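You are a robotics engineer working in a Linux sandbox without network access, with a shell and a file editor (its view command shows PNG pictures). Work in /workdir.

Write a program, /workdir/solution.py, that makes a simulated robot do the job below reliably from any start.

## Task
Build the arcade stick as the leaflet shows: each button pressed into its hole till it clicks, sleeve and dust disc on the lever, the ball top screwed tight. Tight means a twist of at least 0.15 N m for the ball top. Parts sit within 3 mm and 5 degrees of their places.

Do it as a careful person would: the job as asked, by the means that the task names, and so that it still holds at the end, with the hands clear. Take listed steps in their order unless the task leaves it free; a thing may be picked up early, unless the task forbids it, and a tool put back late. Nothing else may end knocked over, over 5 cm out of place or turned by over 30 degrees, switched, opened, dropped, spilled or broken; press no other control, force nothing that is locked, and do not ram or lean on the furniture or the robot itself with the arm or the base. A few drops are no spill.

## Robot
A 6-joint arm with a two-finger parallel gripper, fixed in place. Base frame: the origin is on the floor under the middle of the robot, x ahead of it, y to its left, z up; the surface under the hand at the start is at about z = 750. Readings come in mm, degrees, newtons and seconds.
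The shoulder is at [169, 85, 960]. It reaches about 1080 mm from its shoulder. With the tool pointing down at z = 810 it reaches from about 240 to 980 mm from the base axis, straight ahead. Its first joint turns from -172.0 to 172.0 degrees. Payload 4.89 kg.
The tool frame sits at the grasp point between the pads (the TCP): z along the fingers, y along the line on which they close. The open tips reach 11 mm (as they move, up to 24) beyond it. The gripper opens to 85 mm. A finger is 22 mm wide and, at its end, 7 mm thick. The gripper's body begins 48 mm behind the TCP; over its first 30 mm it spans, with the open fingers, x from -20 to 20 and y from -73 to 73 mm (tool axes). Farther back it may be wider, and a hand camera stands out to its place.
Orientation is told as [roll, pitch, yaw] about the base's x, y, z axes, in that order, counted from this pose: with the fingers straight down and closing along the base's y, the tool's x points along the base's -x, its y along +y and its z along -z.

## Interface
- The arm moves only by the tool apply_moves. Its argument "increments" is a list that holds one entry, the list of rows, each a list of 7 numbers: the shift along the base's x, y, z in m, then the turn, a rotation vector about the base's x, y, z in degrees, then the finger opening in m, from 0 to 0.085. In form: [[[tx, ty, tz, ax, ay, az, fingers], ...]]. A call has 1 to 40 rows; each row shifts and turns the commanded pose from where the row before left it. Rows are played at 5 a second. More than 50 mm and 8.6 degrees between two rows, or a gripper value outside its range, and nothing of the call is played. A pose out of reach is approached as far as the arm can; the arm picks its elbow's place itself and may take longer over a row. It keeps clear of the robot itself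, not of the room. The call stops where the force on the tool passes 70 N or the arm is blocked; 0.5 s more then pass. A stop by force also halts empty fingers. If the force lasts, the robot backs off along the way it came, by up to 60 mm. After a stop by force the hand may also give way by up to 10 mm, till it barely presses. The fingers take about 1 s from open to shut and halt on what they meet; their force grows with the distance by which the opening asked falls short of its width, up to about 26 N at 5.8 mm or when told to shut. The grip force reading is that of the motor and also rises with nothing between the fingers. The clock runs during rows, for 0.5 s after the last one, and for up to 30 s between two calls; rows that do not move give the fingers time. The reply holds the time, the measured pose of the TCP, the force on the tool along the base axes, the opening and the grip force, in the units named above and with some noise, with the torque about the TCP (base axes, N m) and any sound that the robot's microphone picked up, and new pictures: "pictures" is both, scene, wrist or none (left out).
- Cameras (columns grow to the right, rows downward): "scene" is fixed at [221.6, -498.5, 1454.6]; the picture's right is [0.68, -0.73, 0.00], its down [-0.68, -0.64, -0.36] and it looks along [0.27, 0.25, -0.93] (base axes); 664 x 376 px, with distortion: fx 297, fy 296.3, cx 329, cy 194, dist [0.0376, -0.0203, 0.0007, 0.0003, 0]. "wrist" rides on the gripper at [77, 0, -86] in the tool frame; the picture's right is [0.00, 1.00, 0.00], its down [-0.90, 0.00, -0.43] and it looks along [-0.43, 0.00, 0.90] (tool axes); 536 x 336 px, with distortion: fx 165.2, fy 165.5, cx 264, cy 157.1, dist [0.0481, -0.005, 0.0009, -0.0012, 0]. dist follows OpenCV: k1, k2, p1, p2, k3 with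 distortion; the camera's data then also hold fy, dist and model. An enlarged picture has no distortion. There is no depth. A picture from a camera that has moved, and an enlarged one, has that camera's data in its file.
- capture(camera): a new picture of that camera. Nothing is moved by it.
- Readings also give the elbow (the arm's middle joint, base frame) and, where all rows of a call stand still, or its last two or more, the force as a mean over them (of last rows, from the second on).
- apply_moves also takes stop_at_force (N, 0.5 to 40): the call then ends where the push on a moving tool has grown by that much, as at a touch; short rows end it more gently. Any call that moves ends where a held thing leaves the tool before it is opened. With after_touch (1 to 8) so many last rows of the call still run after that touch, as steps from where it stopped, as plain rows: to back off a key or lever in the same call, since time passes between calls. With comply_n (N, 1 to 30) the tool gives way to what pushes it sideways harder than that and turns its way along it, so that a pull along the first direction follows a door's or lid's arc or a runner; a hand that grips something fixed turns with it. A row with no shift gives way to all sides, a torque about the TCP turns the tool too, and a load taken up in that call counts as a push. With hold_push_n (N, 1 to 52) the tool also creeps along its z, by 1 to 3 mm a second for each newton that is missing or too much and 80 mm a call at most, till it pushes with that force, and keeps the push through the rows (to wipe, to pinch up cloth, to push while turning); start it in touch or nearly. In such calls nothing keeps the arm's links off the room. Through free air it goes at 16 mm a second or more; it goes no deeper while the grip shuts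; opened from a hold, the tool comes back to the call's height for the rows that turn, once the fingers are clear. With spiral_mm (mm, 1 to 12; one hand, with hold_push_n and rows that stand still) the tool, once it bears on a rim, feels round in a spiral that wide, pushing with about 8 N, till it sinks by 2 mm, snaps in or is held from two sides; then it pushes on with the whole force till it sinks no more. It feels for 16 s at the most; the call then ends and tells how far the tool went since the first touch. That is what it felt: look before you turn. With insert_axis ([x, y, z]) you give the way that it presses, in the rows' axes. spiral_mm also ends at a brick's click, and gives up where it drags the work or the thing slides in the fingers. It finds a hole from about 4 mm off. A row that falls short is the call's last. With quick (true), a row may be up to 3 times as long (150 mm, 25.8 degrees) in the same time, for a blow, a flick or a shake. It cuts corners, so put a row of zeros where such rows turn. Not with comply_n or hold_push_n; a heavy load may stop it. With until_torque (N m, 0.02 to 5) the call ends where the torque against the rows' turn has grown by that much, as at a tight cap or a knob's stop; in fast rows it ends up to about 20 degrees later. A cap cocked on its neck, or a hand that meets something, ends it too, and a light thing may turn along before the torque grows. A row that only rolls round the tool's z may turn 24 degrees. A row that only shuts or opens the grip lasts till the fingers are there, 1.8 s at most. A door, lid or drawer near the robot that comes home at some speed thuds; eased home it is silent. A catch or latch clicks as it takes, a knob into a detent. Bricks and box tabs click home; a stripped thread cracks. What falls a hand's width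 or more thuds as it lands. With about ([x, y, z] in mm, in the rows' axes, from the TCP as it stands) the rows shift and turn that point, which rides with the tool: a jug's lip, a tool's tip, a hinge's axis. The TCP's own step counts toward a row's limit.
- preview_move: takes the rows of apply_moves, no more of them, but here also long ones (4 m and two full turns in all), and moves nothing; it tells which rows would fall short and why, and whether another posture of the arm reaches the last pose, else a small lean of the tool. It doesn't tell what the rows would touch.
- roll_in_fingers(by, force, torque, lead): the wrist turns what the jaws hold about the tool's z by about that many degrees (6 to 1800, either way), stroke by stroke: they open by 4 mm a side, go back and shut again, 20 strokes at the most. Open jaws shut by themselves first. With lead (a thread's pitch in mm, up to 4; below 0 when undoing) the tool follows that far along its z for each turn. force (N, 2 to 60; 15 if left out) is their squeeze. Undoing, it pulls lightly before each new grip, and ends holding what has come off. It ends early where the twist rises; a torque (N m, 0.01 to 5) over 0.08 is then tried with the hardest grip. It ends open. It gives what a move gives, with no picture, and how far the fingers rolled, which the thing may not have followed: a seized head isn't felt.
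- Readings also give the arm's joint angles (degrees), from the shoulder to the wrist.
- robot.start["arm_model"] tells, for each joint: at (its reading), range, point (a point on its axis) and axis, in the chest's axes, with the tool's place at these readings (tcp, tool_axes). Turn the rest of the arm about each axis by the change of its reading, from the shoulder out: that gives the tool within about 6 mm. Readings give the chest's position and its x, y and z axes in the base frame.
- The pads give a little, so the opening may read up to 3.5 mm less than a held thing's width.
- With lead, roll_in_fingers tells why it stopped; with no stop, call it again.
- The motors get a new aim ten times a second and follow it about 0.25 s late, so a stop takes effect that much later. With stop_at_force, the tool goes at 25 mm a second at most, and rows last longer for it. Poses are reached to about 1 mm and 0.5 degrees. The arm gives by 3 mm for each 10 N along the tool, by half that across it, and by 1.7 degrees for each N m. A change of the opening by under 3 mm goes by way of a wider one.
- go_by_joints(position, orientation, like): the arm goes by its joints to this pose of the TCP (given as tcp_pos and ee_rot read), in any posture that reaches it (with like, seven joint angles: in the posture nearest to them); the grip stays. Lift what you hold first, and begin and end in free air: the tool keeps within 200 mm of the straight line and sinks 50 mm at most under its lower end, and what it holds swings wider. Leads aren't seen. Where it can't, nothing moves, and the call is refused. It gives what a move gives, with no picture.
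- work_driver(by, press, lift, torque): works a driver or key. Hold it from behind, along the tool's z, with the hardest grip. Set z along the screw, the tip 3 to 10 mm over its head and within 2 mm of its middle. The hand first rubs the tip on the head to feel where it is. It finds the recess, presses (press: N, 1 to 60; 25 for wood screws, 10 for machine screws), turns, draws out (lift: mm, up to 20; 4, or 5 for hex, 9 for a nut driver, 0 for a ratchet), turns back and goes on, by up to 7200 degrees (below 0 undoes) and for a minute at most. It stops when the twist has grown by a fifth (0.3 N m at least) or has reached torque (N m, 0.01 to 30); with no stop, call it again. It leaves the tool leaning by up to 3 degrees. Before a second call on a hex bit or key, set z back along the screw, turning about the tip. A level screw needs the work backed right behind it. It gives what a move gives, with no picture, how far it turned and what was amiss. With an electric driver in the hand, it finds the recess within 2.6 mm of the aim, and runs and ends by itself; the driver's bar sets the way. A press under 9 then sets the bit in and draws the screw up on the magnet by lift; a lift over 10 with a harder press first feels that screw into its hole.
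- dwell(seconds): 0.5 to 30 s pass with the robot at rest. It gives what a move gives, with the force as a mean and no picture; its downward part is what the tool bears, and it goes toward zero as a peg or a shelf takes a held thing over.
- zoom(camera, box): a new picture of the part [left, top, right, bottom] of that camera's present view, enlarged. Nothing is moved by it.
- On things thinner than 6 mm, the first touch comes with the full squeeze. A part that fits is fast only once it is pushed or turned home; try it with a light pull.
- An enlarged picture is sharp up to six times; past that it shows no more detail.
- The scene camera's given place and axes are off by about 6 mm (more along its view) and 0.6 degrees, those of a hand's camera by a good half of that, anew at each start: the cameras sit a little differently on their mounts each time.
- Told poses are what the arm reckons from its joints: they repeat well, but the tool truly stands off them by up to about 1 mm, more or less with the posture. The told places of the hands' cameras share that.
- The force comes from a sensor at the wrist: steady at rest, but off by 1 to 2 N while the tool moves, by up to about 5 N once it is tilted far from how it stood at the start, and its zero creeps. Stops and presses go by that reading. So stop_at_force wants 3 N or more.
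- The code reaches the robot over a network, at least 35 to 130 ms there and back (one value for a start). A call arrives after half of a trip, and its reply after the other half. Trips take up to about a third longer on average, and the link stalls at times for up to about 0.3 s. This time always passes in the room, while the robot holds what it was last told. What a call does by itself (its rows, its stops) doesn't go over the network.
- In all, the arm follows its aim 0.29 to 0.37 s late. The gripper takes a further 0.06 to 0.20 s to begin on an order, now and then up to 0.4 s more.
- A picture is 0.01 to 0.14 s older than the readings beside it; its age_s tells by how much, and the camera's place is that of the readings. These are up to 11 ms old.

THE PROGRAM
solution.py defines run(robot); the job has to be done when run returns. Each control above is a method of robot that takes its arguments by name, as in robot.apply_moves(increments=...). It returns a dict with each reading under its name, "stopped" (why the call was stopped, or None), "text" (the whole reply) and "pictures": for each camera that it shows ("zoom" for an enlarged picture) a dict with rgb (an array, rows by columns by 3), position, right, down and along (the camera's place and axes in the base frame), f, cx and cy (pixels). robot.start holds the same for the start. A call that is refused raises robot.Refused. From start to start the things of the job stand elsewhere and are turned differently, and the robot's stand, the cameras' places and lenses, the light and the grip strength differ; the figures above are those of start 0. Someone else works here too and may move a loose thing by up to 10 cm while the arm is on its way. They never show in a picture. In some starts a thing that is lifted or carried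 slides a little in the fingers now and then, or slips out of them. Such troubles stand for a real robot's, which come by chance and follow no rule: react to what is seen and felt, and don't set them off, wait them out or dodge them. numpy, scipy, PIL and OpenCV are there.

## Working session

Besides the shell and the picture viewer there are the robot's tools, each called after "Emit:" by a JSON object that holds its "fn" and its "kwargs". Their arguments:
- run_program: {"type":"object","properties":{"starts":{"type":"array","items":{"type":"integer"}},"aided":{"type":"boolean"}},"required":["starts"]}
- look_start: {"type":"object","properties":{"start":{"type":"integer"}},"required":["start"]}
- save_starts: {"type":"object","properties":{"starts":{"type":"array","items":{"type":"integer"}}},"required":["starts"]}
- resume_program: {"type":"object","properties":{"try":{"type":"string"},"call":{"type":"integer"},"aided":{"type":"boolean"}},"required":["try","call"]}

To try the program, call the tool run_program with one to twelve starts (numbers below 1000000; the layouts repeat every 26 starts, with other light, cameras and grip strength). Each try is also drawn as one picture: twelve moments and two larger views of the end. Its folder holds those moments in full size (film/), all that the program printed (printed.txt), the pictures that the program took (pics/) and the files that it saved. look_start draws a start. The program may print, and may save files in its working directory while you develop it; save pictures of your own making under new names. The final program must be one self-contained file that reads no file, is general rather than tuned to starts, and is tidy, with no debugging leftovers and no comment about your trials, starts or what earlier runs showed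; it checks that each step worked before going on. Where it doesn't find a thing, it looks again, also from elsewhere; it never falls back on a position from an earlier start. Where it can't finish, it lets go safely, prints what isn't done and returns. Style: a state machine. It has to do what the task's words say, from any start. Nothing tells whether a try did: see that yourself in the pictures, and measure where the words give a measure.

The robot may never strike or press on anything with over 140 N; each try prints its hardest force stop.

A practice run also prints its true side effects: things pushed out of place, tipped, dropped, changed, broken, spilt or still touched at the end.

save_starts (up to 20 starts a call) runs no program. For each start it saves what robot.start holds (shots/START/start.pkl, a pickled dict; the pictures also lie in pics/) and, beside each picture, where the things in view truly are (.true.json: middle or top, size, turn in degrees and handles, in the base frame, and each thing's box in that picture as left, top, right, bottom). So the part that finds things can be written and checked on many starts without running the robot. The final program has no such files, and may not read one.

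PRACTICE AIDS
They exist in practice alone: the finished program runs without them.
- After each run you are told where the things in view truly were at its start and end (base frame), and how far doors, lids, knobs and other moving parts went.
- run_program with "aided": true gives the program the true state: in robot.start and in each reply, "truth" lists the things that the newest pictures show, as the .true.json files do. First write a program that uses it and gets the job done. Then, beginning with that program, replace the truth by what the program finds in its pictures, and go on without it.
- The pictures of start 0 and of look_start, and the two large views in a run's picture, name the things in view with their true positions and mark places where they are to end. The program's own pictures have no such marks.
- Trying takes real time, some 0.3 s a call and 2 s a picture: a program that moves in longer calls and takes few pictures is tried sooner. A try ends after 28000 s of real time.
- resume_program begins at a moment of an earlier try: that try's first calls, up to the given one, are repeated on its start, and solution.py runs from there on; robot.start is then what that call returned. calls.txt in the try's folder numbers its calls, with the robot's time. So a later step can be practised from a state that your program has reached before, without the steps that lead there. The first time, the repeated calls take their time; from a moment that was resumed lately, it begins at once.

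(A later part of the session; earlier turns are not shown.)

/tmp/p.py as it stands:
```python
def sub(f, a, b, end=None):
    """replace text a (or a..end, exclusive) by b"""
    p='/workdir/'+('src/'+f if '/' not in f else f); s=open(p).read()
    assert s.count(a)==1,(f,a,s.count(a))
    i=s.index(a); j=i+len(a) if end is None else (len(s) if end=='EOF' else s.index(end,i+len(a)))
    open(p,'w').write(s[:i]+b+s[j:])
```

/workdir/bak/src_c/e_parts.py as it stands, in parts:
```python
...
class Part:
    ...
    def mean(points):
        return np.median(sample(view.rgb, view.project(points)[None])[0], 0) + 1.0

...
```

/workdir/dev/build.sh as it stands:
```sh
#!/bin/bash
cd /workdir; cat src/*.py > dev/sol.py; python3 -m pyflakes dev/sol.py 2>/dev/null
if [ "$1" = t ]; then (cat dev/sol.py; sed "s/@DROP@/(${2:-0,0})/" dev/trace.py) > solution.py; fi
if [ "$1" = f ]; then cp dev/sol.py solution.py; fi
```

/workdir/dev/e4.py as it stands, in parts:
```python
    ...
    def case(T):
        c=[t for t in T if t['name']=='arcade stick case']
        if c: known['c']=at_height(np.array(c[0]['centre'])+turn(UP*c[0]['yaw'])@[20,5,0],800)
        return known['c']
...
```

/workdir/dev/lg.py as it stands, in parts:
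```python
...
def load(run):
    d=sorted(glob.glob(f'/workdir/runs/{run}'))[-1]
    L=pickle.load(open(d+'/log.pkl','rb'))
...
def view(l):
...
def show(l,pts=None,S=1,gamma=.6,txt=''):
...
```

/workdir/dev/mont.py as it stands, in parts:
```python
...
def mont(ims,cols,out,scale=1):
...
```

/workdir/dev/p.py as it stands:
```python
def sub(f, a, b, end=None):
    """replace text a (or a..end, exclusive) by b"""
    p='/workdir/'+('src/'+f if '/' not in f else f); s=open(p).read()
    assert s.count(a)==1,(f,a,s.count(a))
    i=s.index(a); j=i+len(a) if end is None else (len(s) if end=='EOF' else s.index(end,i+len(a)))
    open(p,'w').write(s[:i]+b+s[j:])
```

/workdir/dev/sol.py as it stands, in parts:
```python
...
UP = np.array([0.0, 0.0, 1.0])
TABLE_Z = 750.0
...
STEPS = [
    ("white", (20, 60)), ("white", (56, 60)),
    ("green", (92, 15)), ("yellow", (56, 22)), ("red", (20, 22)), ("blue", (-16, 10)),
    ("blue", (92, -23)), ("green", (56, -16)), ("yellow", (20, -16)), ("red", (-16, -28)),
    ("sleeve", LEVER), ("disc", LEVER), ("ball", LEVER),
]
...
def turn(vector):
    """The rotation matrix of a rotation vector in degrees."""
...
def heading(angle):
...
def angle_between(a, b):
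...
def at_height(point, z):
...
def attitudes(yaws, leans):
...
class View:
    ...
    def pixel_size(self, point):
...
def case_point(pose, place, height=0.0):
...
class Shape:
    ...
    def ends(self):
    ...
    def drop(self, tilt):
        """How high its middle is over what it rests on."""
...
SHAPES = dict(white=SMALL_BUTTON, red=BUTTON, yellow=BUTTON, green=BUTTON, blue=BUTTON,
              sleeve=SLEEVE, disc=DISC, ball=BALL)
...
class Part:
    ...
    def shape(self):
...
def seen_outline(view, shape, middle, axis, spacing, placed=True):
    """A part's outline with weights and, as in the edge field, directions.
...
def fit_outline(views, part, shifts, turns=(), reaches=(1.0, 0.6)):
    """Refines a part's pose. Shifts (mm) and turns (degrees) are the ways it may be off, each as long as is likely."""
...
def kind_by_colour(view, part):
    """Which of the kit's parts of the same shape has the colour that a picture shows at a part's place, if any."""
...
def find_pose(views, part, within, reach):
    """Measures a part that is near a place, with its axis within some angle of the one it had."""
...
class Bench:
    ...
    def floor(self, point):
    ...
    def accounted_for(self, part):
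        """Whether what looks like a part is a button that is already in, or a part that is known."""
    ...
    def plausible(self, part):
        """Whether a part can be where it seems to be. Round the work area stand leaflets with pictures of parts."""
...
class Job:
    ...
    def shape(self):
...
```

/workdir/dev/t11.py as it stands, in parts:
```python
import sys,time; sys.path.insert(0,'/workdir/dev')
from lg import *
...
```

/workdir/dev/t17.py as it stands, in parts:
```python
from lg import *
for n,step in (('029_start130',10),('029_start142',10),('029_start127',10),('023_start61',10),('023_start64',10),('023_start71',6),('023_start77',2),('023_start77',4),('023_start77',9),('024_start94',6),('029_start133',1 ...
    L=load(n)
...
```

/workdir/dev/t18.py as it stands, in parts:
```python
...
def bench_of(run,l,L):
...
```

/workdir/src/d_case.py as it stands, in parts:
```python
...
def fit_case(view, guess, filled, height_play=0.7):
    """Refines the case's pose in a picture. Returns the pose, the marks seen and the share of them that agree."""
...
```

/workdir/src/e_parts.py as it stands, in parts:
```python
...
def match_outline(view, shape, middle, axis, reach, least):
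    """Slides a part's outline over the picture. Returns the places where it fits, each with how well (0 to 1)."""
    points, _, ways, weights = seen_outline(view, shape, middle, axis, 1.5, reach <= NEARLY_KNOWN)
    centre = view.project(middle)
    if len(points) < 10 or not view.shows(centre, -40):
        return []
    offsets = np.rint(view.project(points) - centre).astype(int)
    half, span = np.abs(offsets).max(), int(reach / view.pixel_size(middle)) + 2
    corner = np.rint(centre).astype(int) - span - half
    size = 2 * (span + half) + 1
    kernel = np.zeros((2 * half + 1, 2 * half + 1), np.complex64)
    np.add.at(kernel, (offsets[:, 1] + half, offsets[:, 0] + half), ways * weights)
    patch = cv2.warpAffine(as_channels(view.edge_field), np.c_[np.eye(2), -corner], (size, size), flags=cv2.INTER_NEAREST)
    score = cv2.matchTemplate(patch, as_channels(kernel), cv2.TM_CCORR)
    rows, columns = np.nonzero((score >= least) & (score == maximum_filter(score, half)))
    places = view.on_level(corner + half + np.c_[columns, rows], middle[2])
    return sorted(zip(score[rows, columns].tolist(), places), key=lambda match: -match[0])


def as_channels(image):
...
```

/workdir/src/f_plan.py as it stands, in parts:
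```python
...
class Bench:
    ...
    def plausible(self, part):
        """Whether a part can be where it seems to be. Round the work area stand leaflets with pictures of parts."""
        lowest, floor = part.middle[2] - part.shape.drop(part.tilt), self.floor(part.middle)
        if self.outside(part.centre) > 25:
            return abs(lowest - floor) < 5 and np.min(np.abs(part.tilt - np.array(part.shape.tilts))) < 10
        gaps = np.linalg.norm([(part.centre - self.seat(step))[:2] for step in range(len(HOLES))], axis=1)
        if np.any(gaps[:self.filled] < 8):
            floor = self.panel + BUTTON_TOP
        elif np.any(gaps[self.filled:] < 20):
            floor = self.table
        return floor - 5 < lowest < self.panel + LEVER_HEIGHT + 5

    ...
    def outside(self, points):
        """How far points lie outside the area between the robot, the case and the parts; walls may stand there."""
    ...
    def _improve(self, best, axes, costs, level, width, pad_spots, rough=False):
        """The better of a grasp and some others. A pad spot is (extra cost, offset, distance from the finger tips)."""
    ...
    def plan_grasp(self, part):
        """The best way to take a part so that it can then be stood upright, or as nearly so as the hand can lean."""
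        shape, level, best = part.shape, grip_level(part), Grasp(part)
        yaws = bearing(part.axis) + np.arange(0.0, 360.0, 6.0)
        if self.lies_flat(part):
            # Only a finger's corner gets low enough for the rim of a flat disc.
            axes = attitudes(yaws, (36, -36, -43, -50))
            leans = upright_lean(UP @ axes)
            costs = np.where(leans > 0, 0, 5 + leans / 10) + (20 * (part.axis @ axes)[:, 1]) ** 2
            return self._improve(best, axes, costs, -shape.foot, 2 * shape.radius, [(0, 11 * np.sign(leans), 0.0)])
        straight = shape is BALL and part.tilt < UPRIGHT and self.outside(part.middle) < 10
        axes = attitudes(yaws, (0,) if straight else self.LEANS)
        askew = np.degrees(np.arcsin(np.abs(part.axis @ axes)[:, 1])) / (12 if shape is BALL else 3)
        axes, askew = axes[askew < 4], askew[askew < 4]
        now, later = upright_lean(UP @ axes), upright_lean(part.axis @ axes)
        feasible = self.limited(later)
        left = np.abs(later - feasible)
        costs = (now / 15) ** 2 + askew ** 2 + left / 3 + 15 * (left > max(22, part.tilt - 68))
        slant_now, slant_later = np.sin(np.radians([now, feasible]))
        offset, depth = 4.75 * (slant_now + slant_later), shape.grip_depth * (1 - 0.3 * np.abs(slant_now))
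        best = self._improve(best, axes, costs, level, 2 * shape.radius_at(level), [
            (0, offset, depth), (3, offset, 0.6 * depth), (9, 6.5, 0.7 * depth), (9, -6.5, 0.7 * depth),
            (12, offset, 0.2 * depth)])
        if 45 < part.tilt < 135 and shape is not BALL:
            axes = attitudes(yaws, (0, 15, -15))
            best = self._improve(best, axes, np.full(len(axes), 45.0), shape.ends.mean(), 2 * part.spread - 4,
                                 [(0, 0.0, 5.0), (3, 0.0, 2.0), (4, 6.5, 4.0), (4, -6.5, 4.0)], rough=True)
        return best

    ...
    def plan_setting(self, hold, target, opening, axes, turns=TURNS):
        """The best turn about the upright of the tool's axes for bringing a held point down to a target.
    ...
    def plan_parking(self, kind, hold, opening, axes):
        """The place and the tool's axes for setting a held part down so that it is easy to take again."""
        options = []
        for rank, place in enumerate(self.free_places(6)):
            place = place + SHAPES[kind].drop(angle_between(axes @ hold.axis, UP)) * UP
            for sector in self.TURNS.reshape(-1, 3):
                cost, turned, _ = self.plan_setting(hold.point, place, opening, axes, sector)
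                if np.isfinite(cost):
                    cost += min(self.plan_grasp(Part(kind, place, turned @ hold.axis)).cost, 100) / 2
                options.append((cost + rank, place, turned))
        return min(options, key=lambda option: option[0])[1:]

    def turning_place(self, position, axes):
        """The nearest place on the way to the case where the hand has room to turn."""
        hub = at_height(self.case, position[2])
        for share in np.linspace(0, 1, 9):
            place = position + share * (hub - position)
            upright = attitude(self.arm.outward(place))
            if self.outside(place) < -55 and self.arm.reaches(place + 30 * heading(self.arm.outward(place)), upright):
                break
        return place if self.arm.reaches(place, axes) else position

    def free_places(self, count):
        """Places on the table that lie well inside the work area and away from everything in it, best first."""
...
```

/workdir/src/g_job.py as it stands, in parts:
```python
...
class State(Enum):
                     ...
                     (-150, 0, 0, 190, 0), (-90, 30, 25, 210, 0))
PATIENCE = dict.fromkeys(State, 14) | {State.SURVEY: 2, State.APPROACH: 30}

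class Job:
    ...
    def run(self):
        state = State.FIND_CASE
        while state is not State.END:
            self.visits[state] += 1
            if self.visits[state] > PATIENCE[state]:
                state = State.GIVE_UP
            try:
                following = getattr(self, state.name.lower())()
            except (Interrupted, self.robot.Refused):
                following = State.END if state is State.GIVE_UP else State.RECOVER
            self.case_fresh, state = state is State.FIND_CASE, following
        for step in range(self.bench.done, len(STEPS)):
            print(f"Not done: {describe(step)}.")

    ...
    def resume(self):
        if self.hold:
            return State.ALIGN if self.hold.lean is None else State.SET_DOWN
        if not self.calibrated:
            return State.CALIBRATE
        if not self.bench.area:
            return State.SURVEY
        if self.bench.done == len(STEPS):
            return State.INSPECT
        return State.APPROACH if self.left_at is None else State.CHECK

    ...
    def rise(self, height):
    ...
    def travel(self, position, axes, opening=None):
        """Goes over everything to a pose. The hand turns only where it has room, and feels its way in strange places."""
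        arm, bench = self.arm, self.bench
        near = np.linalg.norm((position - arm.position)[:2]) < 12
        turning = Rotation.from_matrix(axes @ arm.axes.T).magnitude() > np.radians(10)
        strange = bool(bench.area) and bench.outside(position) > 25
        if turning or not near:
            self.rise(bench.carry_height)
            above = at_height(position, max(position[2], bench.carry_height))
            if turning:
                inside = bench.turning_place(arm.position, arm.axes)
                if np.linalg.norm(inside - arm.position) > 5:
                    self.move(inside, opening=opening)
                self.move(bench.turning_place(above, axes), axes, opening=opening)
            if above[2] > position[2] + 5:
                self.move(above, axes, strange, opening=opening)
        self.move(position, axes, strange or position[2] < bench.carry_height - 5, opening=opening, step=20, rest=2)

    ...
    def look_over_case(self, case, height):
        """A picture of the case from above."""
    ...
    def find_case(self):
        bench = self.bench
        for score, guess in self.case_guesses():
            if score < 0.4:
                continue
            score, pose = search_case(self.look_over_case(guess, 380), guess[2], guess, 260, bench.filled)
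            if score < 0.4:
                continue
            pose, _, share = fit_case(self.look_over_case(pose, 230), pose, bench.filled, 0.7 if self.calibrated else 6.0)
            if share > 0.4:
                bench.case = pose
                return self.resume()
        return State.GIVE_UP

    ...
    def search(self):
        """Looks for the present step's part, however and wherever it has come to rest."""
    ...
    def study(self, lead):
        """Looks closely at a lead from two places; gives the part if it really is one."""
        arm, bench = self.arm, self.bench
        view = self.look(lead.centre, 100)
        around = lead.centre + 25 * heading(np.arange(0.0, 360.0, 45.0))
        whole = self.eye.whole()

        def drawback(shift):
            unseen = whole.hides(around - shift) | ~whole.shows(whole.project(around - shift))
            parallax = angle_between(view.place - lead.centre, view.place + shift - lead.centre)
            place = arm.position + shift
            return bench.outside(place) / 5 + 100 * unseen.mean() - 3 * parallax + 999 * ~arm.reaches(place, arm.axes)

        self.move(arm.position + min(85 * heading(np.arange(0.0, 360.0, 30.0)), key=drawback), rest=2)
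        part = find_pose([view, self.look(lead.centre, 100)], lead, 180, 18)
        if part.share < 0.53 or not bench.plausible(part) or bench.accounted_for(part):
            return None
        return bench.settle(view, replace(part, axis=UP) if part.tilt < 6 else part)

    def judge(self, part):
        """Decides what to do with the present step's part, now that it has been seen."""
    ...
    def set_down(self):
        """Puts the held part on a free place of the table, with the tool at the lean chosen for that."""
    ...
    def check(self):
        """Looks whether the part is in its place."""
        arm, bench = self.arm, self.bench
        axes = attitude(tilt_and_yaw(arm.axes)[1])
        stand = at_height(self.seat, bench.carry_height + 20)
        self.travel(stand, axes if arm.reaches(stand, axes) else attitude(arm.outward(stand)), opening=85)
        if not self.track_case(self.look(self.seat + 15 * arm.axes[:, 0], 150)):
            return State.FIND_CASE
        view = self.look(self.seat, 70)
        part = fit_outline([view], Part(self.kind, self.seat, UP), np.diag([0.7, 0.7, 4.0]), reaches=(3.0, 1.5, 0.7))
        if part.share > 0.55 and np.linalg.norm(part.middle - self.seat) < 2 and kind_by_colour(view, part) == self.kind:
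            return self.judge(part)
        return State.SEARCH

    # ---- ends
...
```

```bash
cd /workdir && python3 - <<'E'
import sys; sys.path.insert(0,'/workdir/dev')
from p import sub
sub('f_plan.py','''        options = []
        for rank, place in enumerate(self.free_places(6)):''','''        height, options = SHAPES[kind].drop(angle_between(axes @ hold.axis, UP)), []
        for rank, place in enumerate(self.free_places(6)):
            for sector in self.TURNS.reshape(-1, 3):
                cost, turned, _ = self.plan_setting(hold.point, place + height * UP, opening, axes, sector)
                options.append((cost + rank, place + height * UP, turned))
        options.sort(key=lambda option: option[0])
        least, best = np.inf, options[0][1:]
        for cost, place, turned in options[:40]:
            if cost + 5 < least:
                cost += min(self.plan_grasp(Part(kind, place, turned @ hold.axis)).cost, 100) / 2
                least, best = (cost, (place, turned)) if cost < least else (least, best)
        return best

''',end='    def turning_place(')
E
dev/build.sh; cd dev; python3 t18.py; cd ..;  sed -n '/^\[11\]/,/^\[12\]/p' runs/030_start132/printed.txt | cut -c1-190 | head -50;  sed -n '/^\[0\] recover/,/^\[1\] grasp/p' runs/030_start132/printed.txt | cut -c1-150 | head -70
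```

```text
030_start132 7(0.5s) 9(0.5s) 6(0.4s) 7(0.4s) 9(0.5s) 6(0.4s) 8(0.4s) 9(0.4s) 8(0.4s)
030_start135 8(0.5s) 9(0.5s) 6(0.4s) 8(0.7s) 9(0.5s) 6(0.4s) 8(0.5s) 9(0.5s) 8(0.4s)
030_start139 8(0.5s) 9(0.7s) 7(0.4s) 8(0.5s) 9(0.7s) 7(0.5s) 9(0.6s) 10(0.8s) 8(0.5s)
030_start140 8(2.1s) 8(1.6s) 7(0.5s) 9(2.2s) 17(2.5s) 6(0.4s) 9(1.5s) 10(1.2s) 16(0.7s)
030_start143 7(0.5s) 6(0.5s) 6(0.4s) 6(0.5s) 6(0.5s) 6(0.5s) 8(0.5s) 8(0.4s) 8(0.4s)
030_start146 7(0.8s) 7(0.5s) 8(0.5s) 7(0.9s) 7(0.5s) 8(0.5s) 10(1.8s) 8(1.0s) 10(0.6s)
030_start150 6(0.5s) 6(0.5s) 6(0.5s) 6(0.5s) 6(0.5s) 6(0.5s) 8(0.5s) 8(0.5s) 8(0.4s)
030_start151 9(0.7s) 8(0.5s) 7(0.5s) 9(0.5s) 8(0.6s) 6(0.4s) 9(0.8s) 8(0.6s) 8(0.5s)
[11] approach #815 t=2265 pic=319
      measure disc[645.1 601.4 763.7]t0b0s0.85
    grasp(c0.0 yaw36lean-0 [ 0.   0.  17.4] w38)
[11] grasp #819 t=2273 pic=320
    hold [ 0.4 -0.  16.8] up-lean 0 None w 37.5 
[11] align #825 t=2284 pic=320
      fit_case d=[-0.4  0.2 -0.   0.1] share=0.79
      find_held d=[0.1 0.2 0.1] turn=0.1 share=0.94
    hold [ 0.5  0.2 17. ] up-lean 0 None w 37.5 [yaw36lean0, 4.99]
[11] lower #828 t=2288 pic=322
   #838 appl p=[400.  405.1 838.5] w=37.5 F=[-0.9 -0.9  0.3] row 14: TOUCH 
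   SPIRAL [' first touch: [1.6, 0.9, -2.1]']
   #839 appl p=[401.9 405.8 836. ] w=36.7 F=[-0.3 -0.6  2.4] row 3: it sank and bears again, or is held from tw 
[11] align #840 t=2318 pic=322
      fit_case d=[-0.2  0.1 -0.3 -0. ] share=0.76
      find_held d=[-1.4 -0.2 -0.2] turn=22.9 share=0.40
    hold [ 0.5  0.2 17. ] up-lean 0 6.212030323694273e-18 w 36.7 [yaw36lean0, 4.99]
[11] set_down #843 t=2319 pic=324
   #846 appl p=[526.6 493.8 774.1] w=36.7 F=[-0.5 -0.8  0.6] row 6: TOUCH 
    at [526.5 493.9 819.5] yaw36lean0
[11] approach #848 t=2333 pic=324
      measure disc[524.4 492.2 750.3]t0b0s0.91
    grasp(c0.4 yaw66lean36 [10.4  0.  21.6] w38)
[11] grasp #853 t=2342 pic=325
   #861 appl p=[522.6 487.8 773.3] w=50.0 F=[ 1.8 -0.6  0.4] row 19: TOUCH 
    hold [ 9.7  0.  21.2] up-lean 36 None w 36.7 
[11] align #864 t=2362 pic=325
      fit_case d=[ 0.3  0.2 -0.  -0.1] share=0.59
      find_held d=[ 0.5 -0.3  1.6] turn=-0.1 share=0.94
    hold [10.2 -0.3 22.8] up-lean 36 None w 36.7 [yaw66lean36, 1.47]
[11] lower #868 t=2365 pic=327
[11] check #872 t=2375 pic=327
      fit_case d=[-0.1 -0.4 -0.   0. ] share=0.76
      fit_outline d=[-0.2 -0.2  0.1] share=0.79
[12] approach #877 t=2380 pic=329
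[0] recover #66 t=130 pic=29
[0] check #69 t=135 pic=29
      fit_case d=[ 0.1 -0.2 -0.1 -0. ] share=0.97
      fit_outline d=[-0.  -0.1 -0.1] share=0.43
[0] search #72 t=138 pic=31
      find_pose pic33 x2 white[342.3 598.7 772.4]t0b0s0.62 -> white[341.8 599.  773.1]t3b59s0.47
      find_pose pic35 x2 white[286.1 471.1 809.1]t141b-90s0.37 -> white[282.5 478.  787.7]t21b-2s-0.22
      find_pose pic37 x2 white[321.6 479.4 813.3]t85b-0s0.32 -> white[319.1 476.9 893.7]t172b151s0.20
      find_pose pic40 x2 white[341.6 598.4 772.4]t0b0s0.56 -> white[341.4 598.7 772.4]t2b57s0.46
      find_pose pic42 x2 white[403.8 476.9 813.3]t85b-135s0.37 -> white[384.  489.7 788.8]t83b-134s-0.04
      find_pose pic44 x2 white[266.  509.7 813.3]t85b-15s0.33 -> white[258.8 506.2 789.4]t144b-167s0.09
      find_pose pic47 x2 white[458.7 436.3 809.1]t141b-45s0.38 -> white[460.4 415.7 787.3]t81b-134s0.11
      find_pose pic49 x2 white[323.3 594.7 809.1]t141b180s0.37 -> white[329.1 609.8 751.1]t142b137s0.34
      find_pose pic51 x2 white[305.4 572.  813.3]t85b45s0.35 -> white[297.7 584.7 786.1]t88b134s-0.03
      find_pose pic55 x2 white[588.1 344.1 759.1]t141b-45s0.38 -> white[601.5 359.  752.5]t54b-140s0.01
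      find_pose pic57 x2 white[555.9 376.7 759.1]t141b-45s0.36 -> white[561.9 392.  754.3]t19b110s-0.03
      find_pose pic59 x2 white[553.1 308.5 759.1]t141b-60s0.35 -> white[560.7 321.4 756.3]t29b97s-0.02
      find_pose pic61 x2 white[795.3 733.  763.3]t85b-45s0.39 -> white[790.1 745.9 738.1]t138b-19s0.30
      find_pose pic63 x2 white[686.5 774.9 763.3]t85b75s0.37 -> white[654.8 720.6 786.7]t67b-107s0.14
      find_pose pic65 x2 white[661.2 745.7 759.1]t141b105s0.36 -> white[642.7 709.4 795.8]t56b-143s0.19
      find_pose pic69 x2 white[461.  514.  759.1]t141b105s0.35 -> white[478.7 503.1 787.3]t36b-138s0.13
      find_pose pic71 x2 white[691.5 429.3 759.1]t141b-135s0.34 -> white[706.3 408.6 754.4]t50b-45s0.08
      find_pose pic73 x2 white[583.1 346.6 759.1]t141b-60s0.33 -> white[596.6 357.  755.5]t23b103s-0.03
      find_pose pic75 x2 white[803.4 719.4 763.3]t85b-60s0.37 -> white[683.5 670.  826.9]t61b-143s0.18
      find_pose pic77 x2 white[667.5 743.1 759.1]t141b90s0.35 -> white[629.7 703.3 807.8]t52b-145s0.21
      find_pose pic79 x2 white[693.3 769.3 763.3]t85b75s0.34 -> white[631.8 704.4 806.3]t51b-152s0.18
      find_pose pic83 x2 white[460.5 512.4 759.1]t141b105s0.38 -> white[490.6 506.3 763.8]t12b33s0.11
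      find_pose pic85 x2 white[515.4 346.  759.1]t141b-60s0.36 -> white[529.7 356.6 753. ]t36b146s0.06
      find_pose pic87 x2 white[512.6 459.9 759.1]t141b90s0.36 -> white[535.6 451.4 770.9]t16b-28s0.11
      find_pose pic89 x2 white[739.6 592.8 759.1]t141b15s0.39 -> white[733.8 584.9 752.8]t136b-135s0.30
      find_pose pic91 x2 white[753.1 173.9 763.3]t85b-105s0.37 -> white[733.9 217.2 773.4]t148b136s0.35
      find_pose pic93 x2 white[725.1 257.3 763.3]t85b75s0.34 -> white[691.2 270.  793.2]t89b47s0.40
      find_pose pic97 x2 white[546.4 317.6 759.1]t141b-75s0.38 -> white[565.5 320.8 753.7]t46b143s0.09
      find_pose pic99 x2 white[588.4 371.5 759.1]t141b30s0.33 -> white[600.5 355.7 753.7]t45b138s0.02
      find_pose pic101 x2 white[510.1 350.6 759.1]t141b-90s0.33 -> white[528.3 357.2 754.5]t33b120s0.02
      find_pose pic103 x2 white[724.5 582.9 759.1]t141b-135s0.41 -> white[732.  602.8 761.8]t111b107s0.25
      find_pose pic105 x2 white[702.2 554.4 759.1]t141b-135s0.34 -> white[742.4 550.8 751.6]t52b-108s0.02
      find_pose pic107 x2 white[788.9 526.  759.1]t141b-135s0.34 -> white[790.9 542.5 774.5]t72b-84s0.34
      find_pose pic111 x2 white[597.  725.4 759.1]t141b-135s0.37 -> white[608.5 743.2 780. ]t37b45s0.35
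      find_pose pic113 x2 white[421.6 898.4 759.1]t141b-135s0.39 -> white[426.9 915.1 746.6]t139b-136s0.29
      find_pose pic115 x2 white[471.1 916.5 763.3]t85b105s0.36 -> white[479.  866.  805.3]t55b-89s0.02
      find_pose pic117 x2 white[544.2 774.4 759.1]t141b-135s0.35 -> white[547.3 785.5 750.8]t134b-137s0.24
      find_pose pic121 x2 white[289.7 510.6 805.5]t180b-90s0.32 -> white[288.5 542.3 790.4]t82b-73s0.03
      find_pose pic123 x2 white[300.1 549.3 813.3]t85b75s0.30 -> white[288.1 552.5 777.4]t141b103s-0.08
      find_pose pic125 x2 white[436.9 763.1 759.1]t141b75s0.40 -> white[430.6 739.2 772.5]t2b-84s0.63
      find_pose pic127 x2 white[518.6 752.5 763.3]t85b150s0.34 -> white[503.6 758.7 775.2]t15b-90s0.20
      find_pose pic129 x2 white[421.  903.6 759.1]t141b-135s0.32 -> white[437.3 889.8 766.1]t130b-136s0.34
      find_pose pic133 x2 white[250.  451.5 813.3]t85b165s0.32 -> white[259.  451.3 801.1]t73b-9s0.10
      find_pose pic137 x2 white[347.9 569.7 809.1]t141b105s0.34 -> white[340.8 590.5 768.2]t165b159s0.25
      find_pose pic139 x2 white[342.  455.6 813.3]t85b-90s0.31 -> white[337.2 478.  797.1]t13b36s0.08
      find_pose pic143 x2 white[680.2 381.8 759.1]t141b-0s0.33 -> white[708.  383.6 763.8]t124b1s0.26
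      find_pose pic145 x2 white[555.7 338.3 759.1]t141b30s0.31 -> white[566.  318.9 752.5]t44b132s0.06
      find_pose pic147 x2 white[382.9  48.2 759.1]t141b135s0.33 -> white[383.3  48.1 759.4]t141b134s0.01
      find_pose pic151 x2 white[653.4 299.6 759.1]t141b135s0.38 -> white[674.3 279.3 747.3]t173b180s0.25
      find_pose pic153 x2 white[433.1 474.5 813.3]t85b45s0.36 -> white[410.9 464.5 787.8]t86b-134s0.14
      find_pose pic155 x2 white[634.2 278.9 759.1]t141b135s0.32 -> white[615.3 298.5 763.9]t140b130s0.19
      find_pose pic157 x2 white[706.1 239.6 759.1]t141b120s0.47 -> white[666.5 243.1 793.3]t99b-108s0.29
      find_pose pic159 x2 white[738.2 163.2 763.3]t85b45s0.35 -> white[699.5 198.1 793.5]t90b49s0.42
      find_pose pic161 x2 white[651.2 275.1 763.3]t85b45s0.33 -> white[650.1 261.1 751. ]t174b164s0.32
      find_pose pic165 x2 white[ 30.5 208.7 759.1]t141b45s0.30 -> white[ 30.8 208.  759.3]t142b46s0.13
      find_pose pic167 x2 white[113.8 272.2 763.3]t85b-45s0.30 -> white[114.2 271.9 762.5]t84b-44s0.12
      find_pose pic171 x2 white[152.2 252.3 763.3]t85b-45s0.34 -> white[151.8 252.5 763.4]t84b-47s0.24
      find_pose pic175 x2 white[197.5 117.9 763.3]t85b-120s0.35 -> white[179.2  73.8 736.2]t96b-119s0.17
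      find_pose pic177 x2 white[290.5 505.8 813.3]t85b-0s0.31 -> white[260.1 505.5 793.3]t81b16s0.03
      find_pose pic179 x2 white[-195.2  547.1  763.3]t85b90s0.31 -> white[-195.2  547.1  763.3]t85b90s0.00
      find_pose pic183 x2 white[278.6 443.6 805.5]t180b-90s0.38 -> white[285.9 426.  798.4]t30b-26s0.26
[0] survey #314 t=1093 pic=184
    disc0.73 white0.70 blue0.68 blue0.68 green0.66 sleeve0.66 red0.64 yellow0.62 yellow0.62 green0.61 red0.57 ball0.88
[0] approach #364 t=1187 pic=212
      measure white[430.4 739.  772.4]t0b0s0.73
```

```bash
cd /workdir/dev && cat > t19.py <<'E'
from lg import *
L=load('030_start132')
ims=[]
for i in (32,33,39,40):
    l=L[i]; v=view(l); f=L[33 if i<34 else 40]['found'][0]; p=Part(*f[:3])
    print(i,[t.get('centre') for t in l['truth'] if 'white' in t['name']],fit_outline([v],p,1.5*np.eye(3)).share,kind_by_colour(v,p),v.pixel_size(p.middle))
    ims.append(show(l,seen_outline(v,p.shape,p.middle,p.axis,2.5)[0],S=1.5))
mont(ims,2,'/workdir/pics/m.png',1)
E
python3 t19.py
```

```text
32 [[341.0, 598.0, 764.0], [430.0, 739.0, 764.0]] 0.42926480213556073 white 0.3407241240890911
33 [[341.0, 598.0, 764.0], [430.0, 739.0, 764.0]] 0.5133645466717308 white 0.3154163458523966
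39 [[341.0, 598.0, 764.0], [430.0, 739.0, 764.0]] 0.4862407665344276 white 0.31540594591721277
40 [[341.0, 598.0, 764.0], [430.0, 739.0, 764.0]] 0.4431717557690933 white 0.3528679603674882
```

View /workdir/pics/m.png

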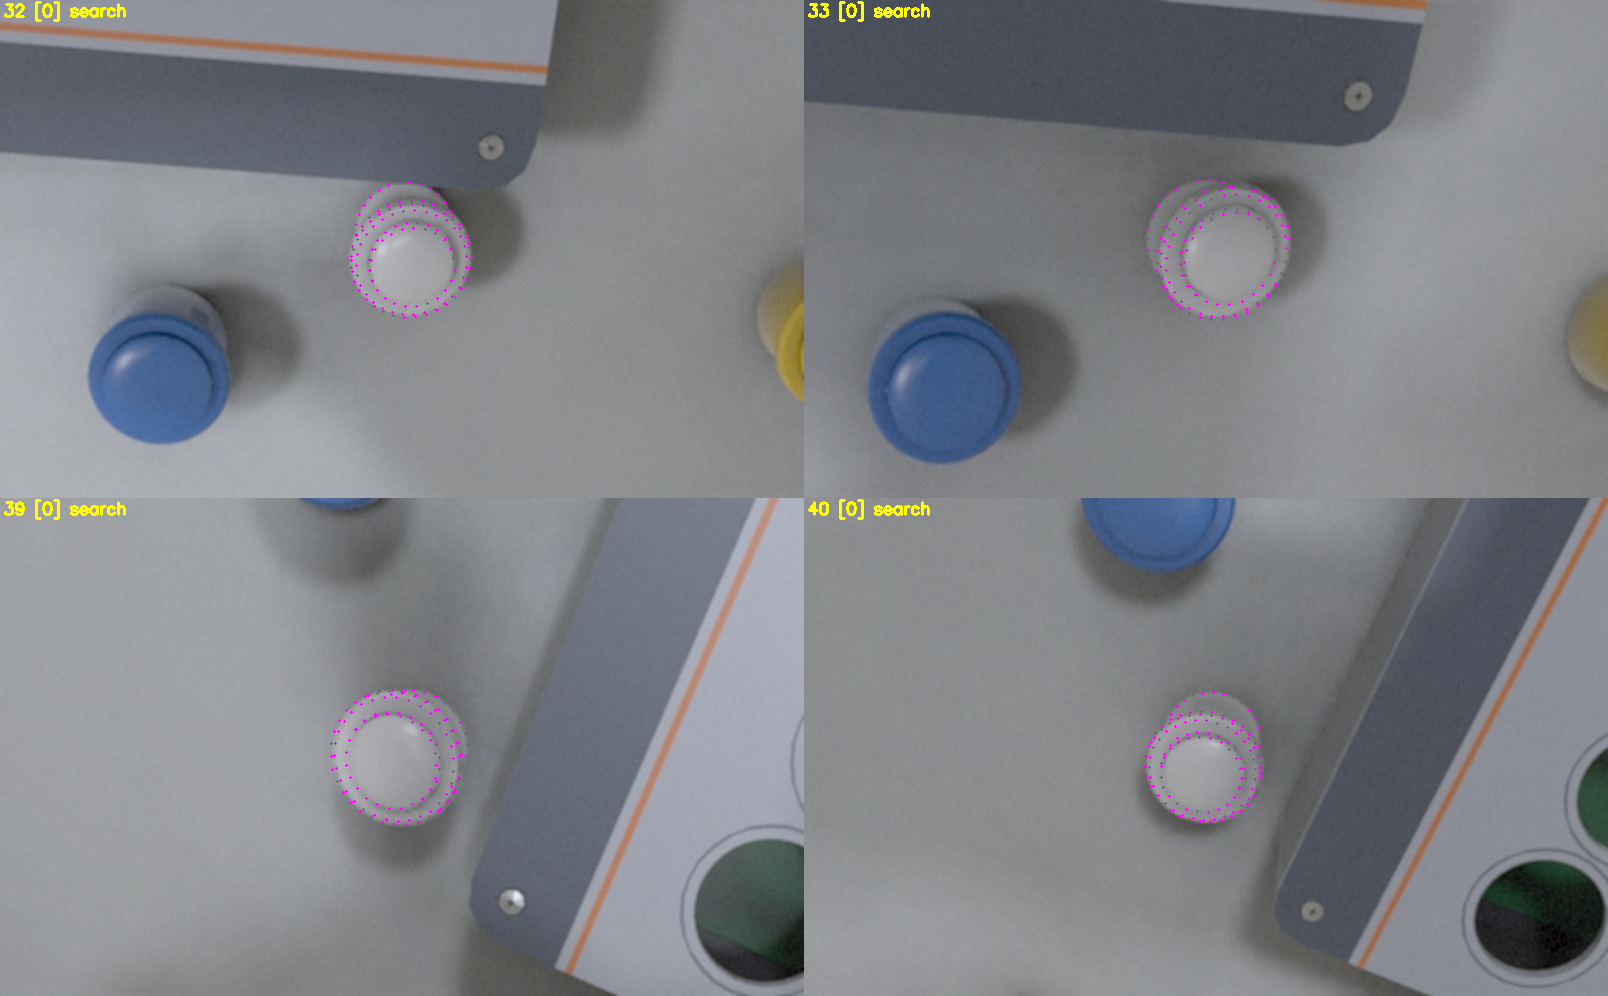

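```bash
cd /workdir/dev && cat > t20.py <<'E'
from lg import *
from t18 import bench_of
import os
rows=[]
for d in sorted(glob.glob('/workdir/runs/0[23]*_*')):
    run=os.path.basename(d)
    if not os.path.exists(d+'/log.pkl') or run<'021': continue
    L=pickle.load(open(d+'/log.pkl','rb'))
    if not L or not any(x['state']=='approach' for x in L): continue
    for i,l in enumerate(L):
        for f in l.get('found',[]):
            if not l.get('truth') or f[3]<.35: continue
            try: b=bench_of(run,l,L)
            except Exception: continue
            p=Part(*f[:4])
            if not b.plausible(p) or b.accounted_for(p): continue
            key=dict(white='white',sleeve='sleeve',disc='disc',ball='ball').get(p.kind,p.kind+' arcade')
            T=[np.array(t['centre']) for t in l['truth'] if key in t['name'] and 'centre' in t]
            ok=any(np.linalg.norm(t-p.centre)<6 for t in T)
            dz=p.middle[2]-p.shape.drop(p.tilt)-b.floor(p.middle); dt=np.min(np.abs(p.tilt-np.array(p.shape.tilts)))
            rows.append((p.kind,ok,round(p.share,2),round(dz,1),round(dt),run,i))
print(len(rows),sum(r[1] for r in rows))
for r in rows:
    if r[2]<.56 and (r[1] or (abs(r[3])<3 and r[4]<8)) or (not r[1] and r[2]>.53): print(*r)
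E
python3 t20.py
```

```text
155 131
disc True 0.55 -2.7 12 022_start31 164
disc True 0.53 -3.8 3 022_start33 162
disc False 0.54 6.9 42 028_start106 284
disc False 0.36 -0.5 0 028_start106 290
white True 0.47 0.3 3 030_start132 33
white True 0.46 -0.3 2 030_start132 40
white False 0.39 -1.9 1 030_start139 53
white False 0.37 -1.1 1 030_start139 81
green False 0.54 16.8 10 030_start139 173
white True 0.55 -2.4 3 030_start140 106
white True 0.53 -3.2 2 030_start140 140
white False 0.54 -4.2 6 030_start140 157
white False 0.61 0.0 4 030_start140 189
```

```bash
cd /workdir && python3 - <<'E'
import sys; sys.path.insert(0,'/workdir/dev')
from p import sub
sub('f_plan.py','''        """Whether a part can be where it seems to be. Round the work area stand leaflets with pictures of parts."""
''','''        """Whether a part can be believed. Round the work area stand leaflets with pictures of parts."""
        lowest, floor = part.middle[2] - part.shape.drop(part.tilt), self.floor(part.middle)
        unrest = max(abs(lowest - floor), np.min(np.abs(part.tilt - np.array(part.shape.tilts))) / 2)
        if part.share < (0.43 if unrest < 2.5 else 0.53):
            return False
        if self.outside(part.centre) > 25:
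            return unrest < 5
''',end='        gaps = np.linalg.norm([(part.centre')
sub('g_job.py','if part.share < 0.53 or not bench.plausible(part)','if not bench.plausible(part)')
E
dev/build.sh; cd dev; cat > t21.py <<'E'
from lg import *
import os,re
S={}
for d in sorted(glob.glob('/workdir/runs/0[23]*_*')):
    run=os.path.basename(d)
    if not os.path.exists(d+'/log.pkl') or run<'023': continue
    T=open(d+'/printed.txt').read()
    for m in re.finditer(r'measure (\w+)\[.*s([\d.]+)',T): S.setdefault(m[1] if m[1] in('white','ball','disc','sleeve') else 'colour',[]).append(float(m[2]))
    ms=list(re.finditer(r'\[(\d+)\] approach #\d+ t=\d+ pic=(\d+)\n(?:   SHORT.*\n)*      measure None',T))
    if not ms: continue
    L=load(run)
    for m in ms:
        l=L[int(m[2])]; v=view(l); kind=STEPS[int(m[1])][0]
        q=min((Part(*p) for p in l['parts'] if p[0]==kind),key=lambda p:np.linalg.norm(p.centre-l['target']))
        r=find_pose([v],q,15*(q.tilt>1),25)
        nx=re.search(r'measure %s\[(.*?)\]t(\d+)'%kind,T[m.end():])
        print(run,m[1],kind,f't{q.tilt:.0f} s{r.share:.2f}','moved',nx and np.linalg.norm(np.array(nx[1].split(),float)-q.middle).round(),nx and nx[2])
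for k,v in S.items(): print(k,len(v),np.percentile(v,[0,2,10,50]))
E
python3 t21.py
```

```text
023_start66 8 yellow t0 s-0.18 moved 93.0 0
023_start71 7 green t0 s-0.10 moved 100.0 0
023_start72 0 white t0 s0.13 moved 81.0 0
023_start77 0 white t0 s0.35 moved 169.0 0
024_start98 7 green t0 s-0.16 moved 73.0 0
028_start106 11 disc t42 s-0.18 moved None None
028_start108 5 blue t0 s-0.10 moved 164.0 0
028_start114 1 white t0 s0.03 moved 88.0 0
029_start128 2 green t0 s-0.10 moved 130.0 0
029_start129 3 yellow t0 s0.22 moved 30.0 0
029_start130 2 green t0 s-0.14 moved 66.0 0
029_start131 2 green t0 s-0.20 moved 100.0 0
030_start132 0 white t0 s0.06 moved 67.0 0
030_start135 0 white t0 s0.32 moved 193.0 0
030_start139 2 green t0 s-0.10 moved 76.0 0
030_start139 2 green t0 s0.46 moved 26.0 0
030_start139 7 green t170 s0.45 moved 2.0 0
030_start140 1 white t135 s0.20 moved None None
030_start140 1 white t137 s0.28 moved None None
030_start143 6 blue t0 s-0.18 moved 70.0 0
030_start146 1 white t0 s0.05 moved 60.0 0
030_start150 1 white t85 s0.43 moved 1.0 84
030_start151 1 white t0 s0.13 moved 84.0 84
white 150 [0.65 0.7  0.76 0.83]
colour 455 [0.73 0.78 0.81 0.86]
sleeve 60 [0.7  0.77 0.82 0.89]
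disc 77 [0.49 0.7  0.81 0.87]
ball 487 [0.32 0.61 0.69 0.87]
```

```bash
cd /workdir && python3 - <<'E'
import sys; sys.path.insert(0,'/workdir/dev')
from p import sub
sub('f_plan.py','''            axes = attitudes(yaws, (0, 15, -15))
''','''            axes = attitudes(yaws, (0, 15, -15, 29, -29))
            best = self._improve(best, axes, np.full(len(axes), 45.0), shape.ends.mean(), 2 * part.spread - 4, [
                (0, 0.0, 5.0), (3, 0.0, 2.0), (4, 6.5, 4.0), (4, -6.5, 4.0), (9, 8.0, 0.5), (9, -8.0, 0.5)], rough=True)
''',end='        return best\n\n    def limited')
E
dev/build.sh; cd dev; cat > t22.py <<'E'
from lg import *
from t18 import bench_of
import os
for run in ('029_start126','029_start130','029_start133','029_start141'):
    L=load(run)
    for kind,step in(('sleeve',10),('white',1),('red',9),('ball',12),('disc',11)):
        l=[x for x in L if x['state']=='align' and x['done']==step][0]; b=bench_of(run,l,L); sh=SHAPES[kind]; out=[]
        tilt=dict(sleeve=90,ball=0,disc=0).get(kind,85)
        for (x,y,yaw,nx,ny) in((0,80,0,0,1),(60,80,180,0,1),(0,-80,0,0,-1),(-70,-80,180,0,-1),(120,0,90,1,0),(-120,20,90,-1,0)):
          for cross in (0,90):
            if cross and not tilt: continue
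            r=sh.radius if not cross else np.ptp(sh.ends)/2+1
            axis=turn(tilt*heading(b.case[3]+yaw+cross+90))@UP
            c=at_height(case_point(b.case,(x+nx*(r+.3),y+ny*(r+.3))),0); p=Part(kind,at_height(c-sh.ends.mean()*axis,b.table+sh.drop(tilt)),axis)
            g=min((b.plan_grasp(q) for q in ([p,replace(p,axis=-axis)] if kind=='sleeve' else [p])),key=lambda g:g.cost)
            out.append(f"{g.cost:.0f}{'R'*g.rough}")
        print(run,kind,*out)
E
python3 t22.py
```

```text
029_start126 sleeve 77R 33 94R 44 56R 19 57R 19 78R 36 56R 18
029_start126 white 55R 32 61R 51R 49R 46 49R 7 57R 47 49R 6
029_start126 red 47R 32 48R 44 47R 43 47R 7 47R 43 47R 6
029_start126 ball 2 3 2 2 2 2
029_start126 disc 156 204 4 4 147 5
029_start130 sleeve 66R 31 63R 25 56R 18 56R 18 95R 43 56R 21
029_start130 white 50R 23 50R 46 49R 47R 49R 6 60R 50R 49R 8
029_start130 red 47R 13 47R 43 47R 47R 47R 6 47R 43 47R 8
029_start130 ball 2 2 2 2 2 2
029_start130 disc 33 34 10 inf 223 47
029_start133 sleeve 56R 20 57R 20 61R 29 77R 33 56R 20 56R 26
029_start133 white 50R 18 49R 46 49R 47R 55R 32 49R 47R 49R 9
029_start133 red 47R 7 47R 43 47R 44 47R 32 47R 44 47R 9
029_start133 ball 2 2 2 2 2 2
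029_start133 disc 11 10 72 116 9 inf
029_start141 sleeve 87R 36 101R 46 56R 19 56R 19 100R 45 56R 18
029_start141 white 60R 32 62R 51R 49R 46 49R 7 61R 50R 49R 6
029_start141 red 47R 33 49R 45 47R 43 47R 7 48R 44 47R 6
029_start141 ball 2 4 2 2 3 2
029_start141 disc 191 231 4 4 inf 4/workdir/dev/sol.py:1121: RuntimeWarning: invalid value encountered in arcsin
  askew = np.degrees(np.arcsin(np.abs(part.axis @ axes)[:, 1])) / (12 if shape is BALL else 3)
```

```bash
cd /workdir && python3 - <<'E'
import sys; sys.path.insert(0,'/workdir/dev')
from p import sub
sub('f_plan.py','askew = np.degrees(np.arcsin(np.abs(part.axis @ axes)[:, 1])) / (12','askew = np.abs(90 - angle_between(part.axis, axes[..., 1])) / (12')
E
dev/build.sh; cat > dev/lint.py <<'E'
import ast,re,collections
s=open('/workdir/dev/sol.py').read(); t=ast.parse(s)
words=collections.Counter(re.findall(r'[A-Za-z_]\w*',s))
for n in ast.walk(t):
    names=[]
    if isinstance(n,(ast.FunctionDef,ast.ClassDef)): names=[n.name]
    if isinstance(n,(ast.Import,ast.ImportFrom)): names=[(a.asname or a.name) for a in n.names]
    if isinstance(n,ast.Name) and isinstance(n.ctx,ast.Store): names=[n.id]
    if isinstance(n,ast.Attribute) and isinstance(n.ctx,ast.Store): names=[n.attr]
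    for w in names:
        if words[w]<2 and w.upper() not in words: print('unused',w,n.lineno)
for f in ast.walk(t):
    if isinstance(f,ast.FunctionDef):
        st={x.id for x in ast.walk(f) if isinstance(x,ast.Name) and isinstance(x.ctx,ast.Store)}|{a.arg for a in f.args.args}
        ld={x.id for x in ast.walk(f) if isinstance(x,ast.Name) and isinstance(x.ctx,ast.Load)}
        for w in st-ld-{'_','self'}: print('unused local',f.name,w)
L=s.split('\n')
for i,l in enumerate(L,1):
    if len(l)>120: print('long',i,len(l),l.strip()[:60])
    if l.startswith('# ----') and (L[i-2] or L[i-3] or not L[i-4]): print('blank',i,l[-30:])
    if l!=l.rstrip(): print('trail',i)
print(len(L),'lines')
E
python3 dev/lint.py; tail -c 100 dev/sol.py | od -c | tail -2
```

```text
blank 254 ---------------------- cameras
blank 364 ------------ edges in pictures
long 694 122 patch = cv2.warpAffine(as_channels(view.edge_field), np.c_[n
blank 887 ------- keeping the hand clear
long 1315 121 """Goes over everything to a pose. The hand turns only where
long 1374 122 pose, _, share = fit_case(self.look_over_case(pose, 230), po
long 1748 121 if part.share > 0.55 and np.linalg.norm(part.middle - self.s
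1793 lines
0000140   n   (   )  \n
0000144
```

```bash
cd /workdir && python3 - <<'E'
import sys; sys.path.insert(0,'/workdir/dev')
from p import sub
sub('g_job.py','''            if self.visits[state] > PATIENCE[state]:
                state = State.GIVE_UP
''','''            if self.visits[state] > PATIENCE[state]:
                state = State.END if state is State.GIVE_UP else State.GIVE_UP
                continue
''')
sub('g_job.py','following = State.END if state is State.GIVE_UP else State.RECOVER','following = state if state is State.GIVE_UP else State.RECOVER')
sub('g_job.py','''        if self.hold:
            self.set_down()
        self.rise(TABLE_Z + 200)
''','''        """Sets down what the hand still holds, and takes the hand away."""
        if self.hold and self.arm.width > 8:
            self.rise(self.bench.carry_height)
            self.set_down()
        self.rise(TABLE_Z + 200)
''')
sub('g_job.py','{State.SURVEY: 2, State.APPROACH: 30}','{State.SURVEY: 2, State.APPROACH: 30, State.GIVE_UP: 4}')
sub('g_job.py','''PATIENCE = dict''','''# How often a state may be entered for one step.
PATIENCE = dict''')
sub('g_job.py','The hand turns only where it has room, and feels its way in strange places.','The hand turns only where it has room, and feels its way far out.')
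sub('g_job.py','''            pose, _, share = fit_case(self.look_over_case(pose, 230), pose, bench.filled, 0.7 if self.calibrated else 6.0)
''','''            view = self.look_over_case(pose, 230)
            pose, _, share = fit_case(view, pose, bench.filled, height_play=0.7 if self.calibrated else 6.0)
''')
sub('g_job.py','''        if part.share > 0.55 and np.linalg.norm(part.middle - self.seat) < 2 and kind_by_colour(view, part) == self.kind:
            return self.judge(part)
        return State.SEARCH
''','''        in_place = part.share > 0.55 and np.linalg.norm(part.middle - self.seat) < 2
        return self.judge(part) if in_place and kind_by_colour(view, part) == self.kind else State.SEARCH
''')
sub('e_parts.py','''    patch = cv2.warpAffine(as_channels(view.edge_field), np.c_[np.eye(2), -corner], (size, size), flags=cv2.INTER_NEAREST)
''','''    crop = np.c_[np.eye(2), -corner]
    patch = cv2.warpAffine(as_channels(view.edge_field), crop, (size, size), flags=cv2.INTER_NEAREST)
''')
for f in('c_view.py','d_case.py','f_plan.py'):
    p='src/'+f; s=open(p).read(); open(p,'w').write('\n\n'+s.lstrip('\n'))
E
dev/build.sh t; python3 dev/lint.py
```

```text
blank 366 ------------ edges in pictures
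1801 lines
```

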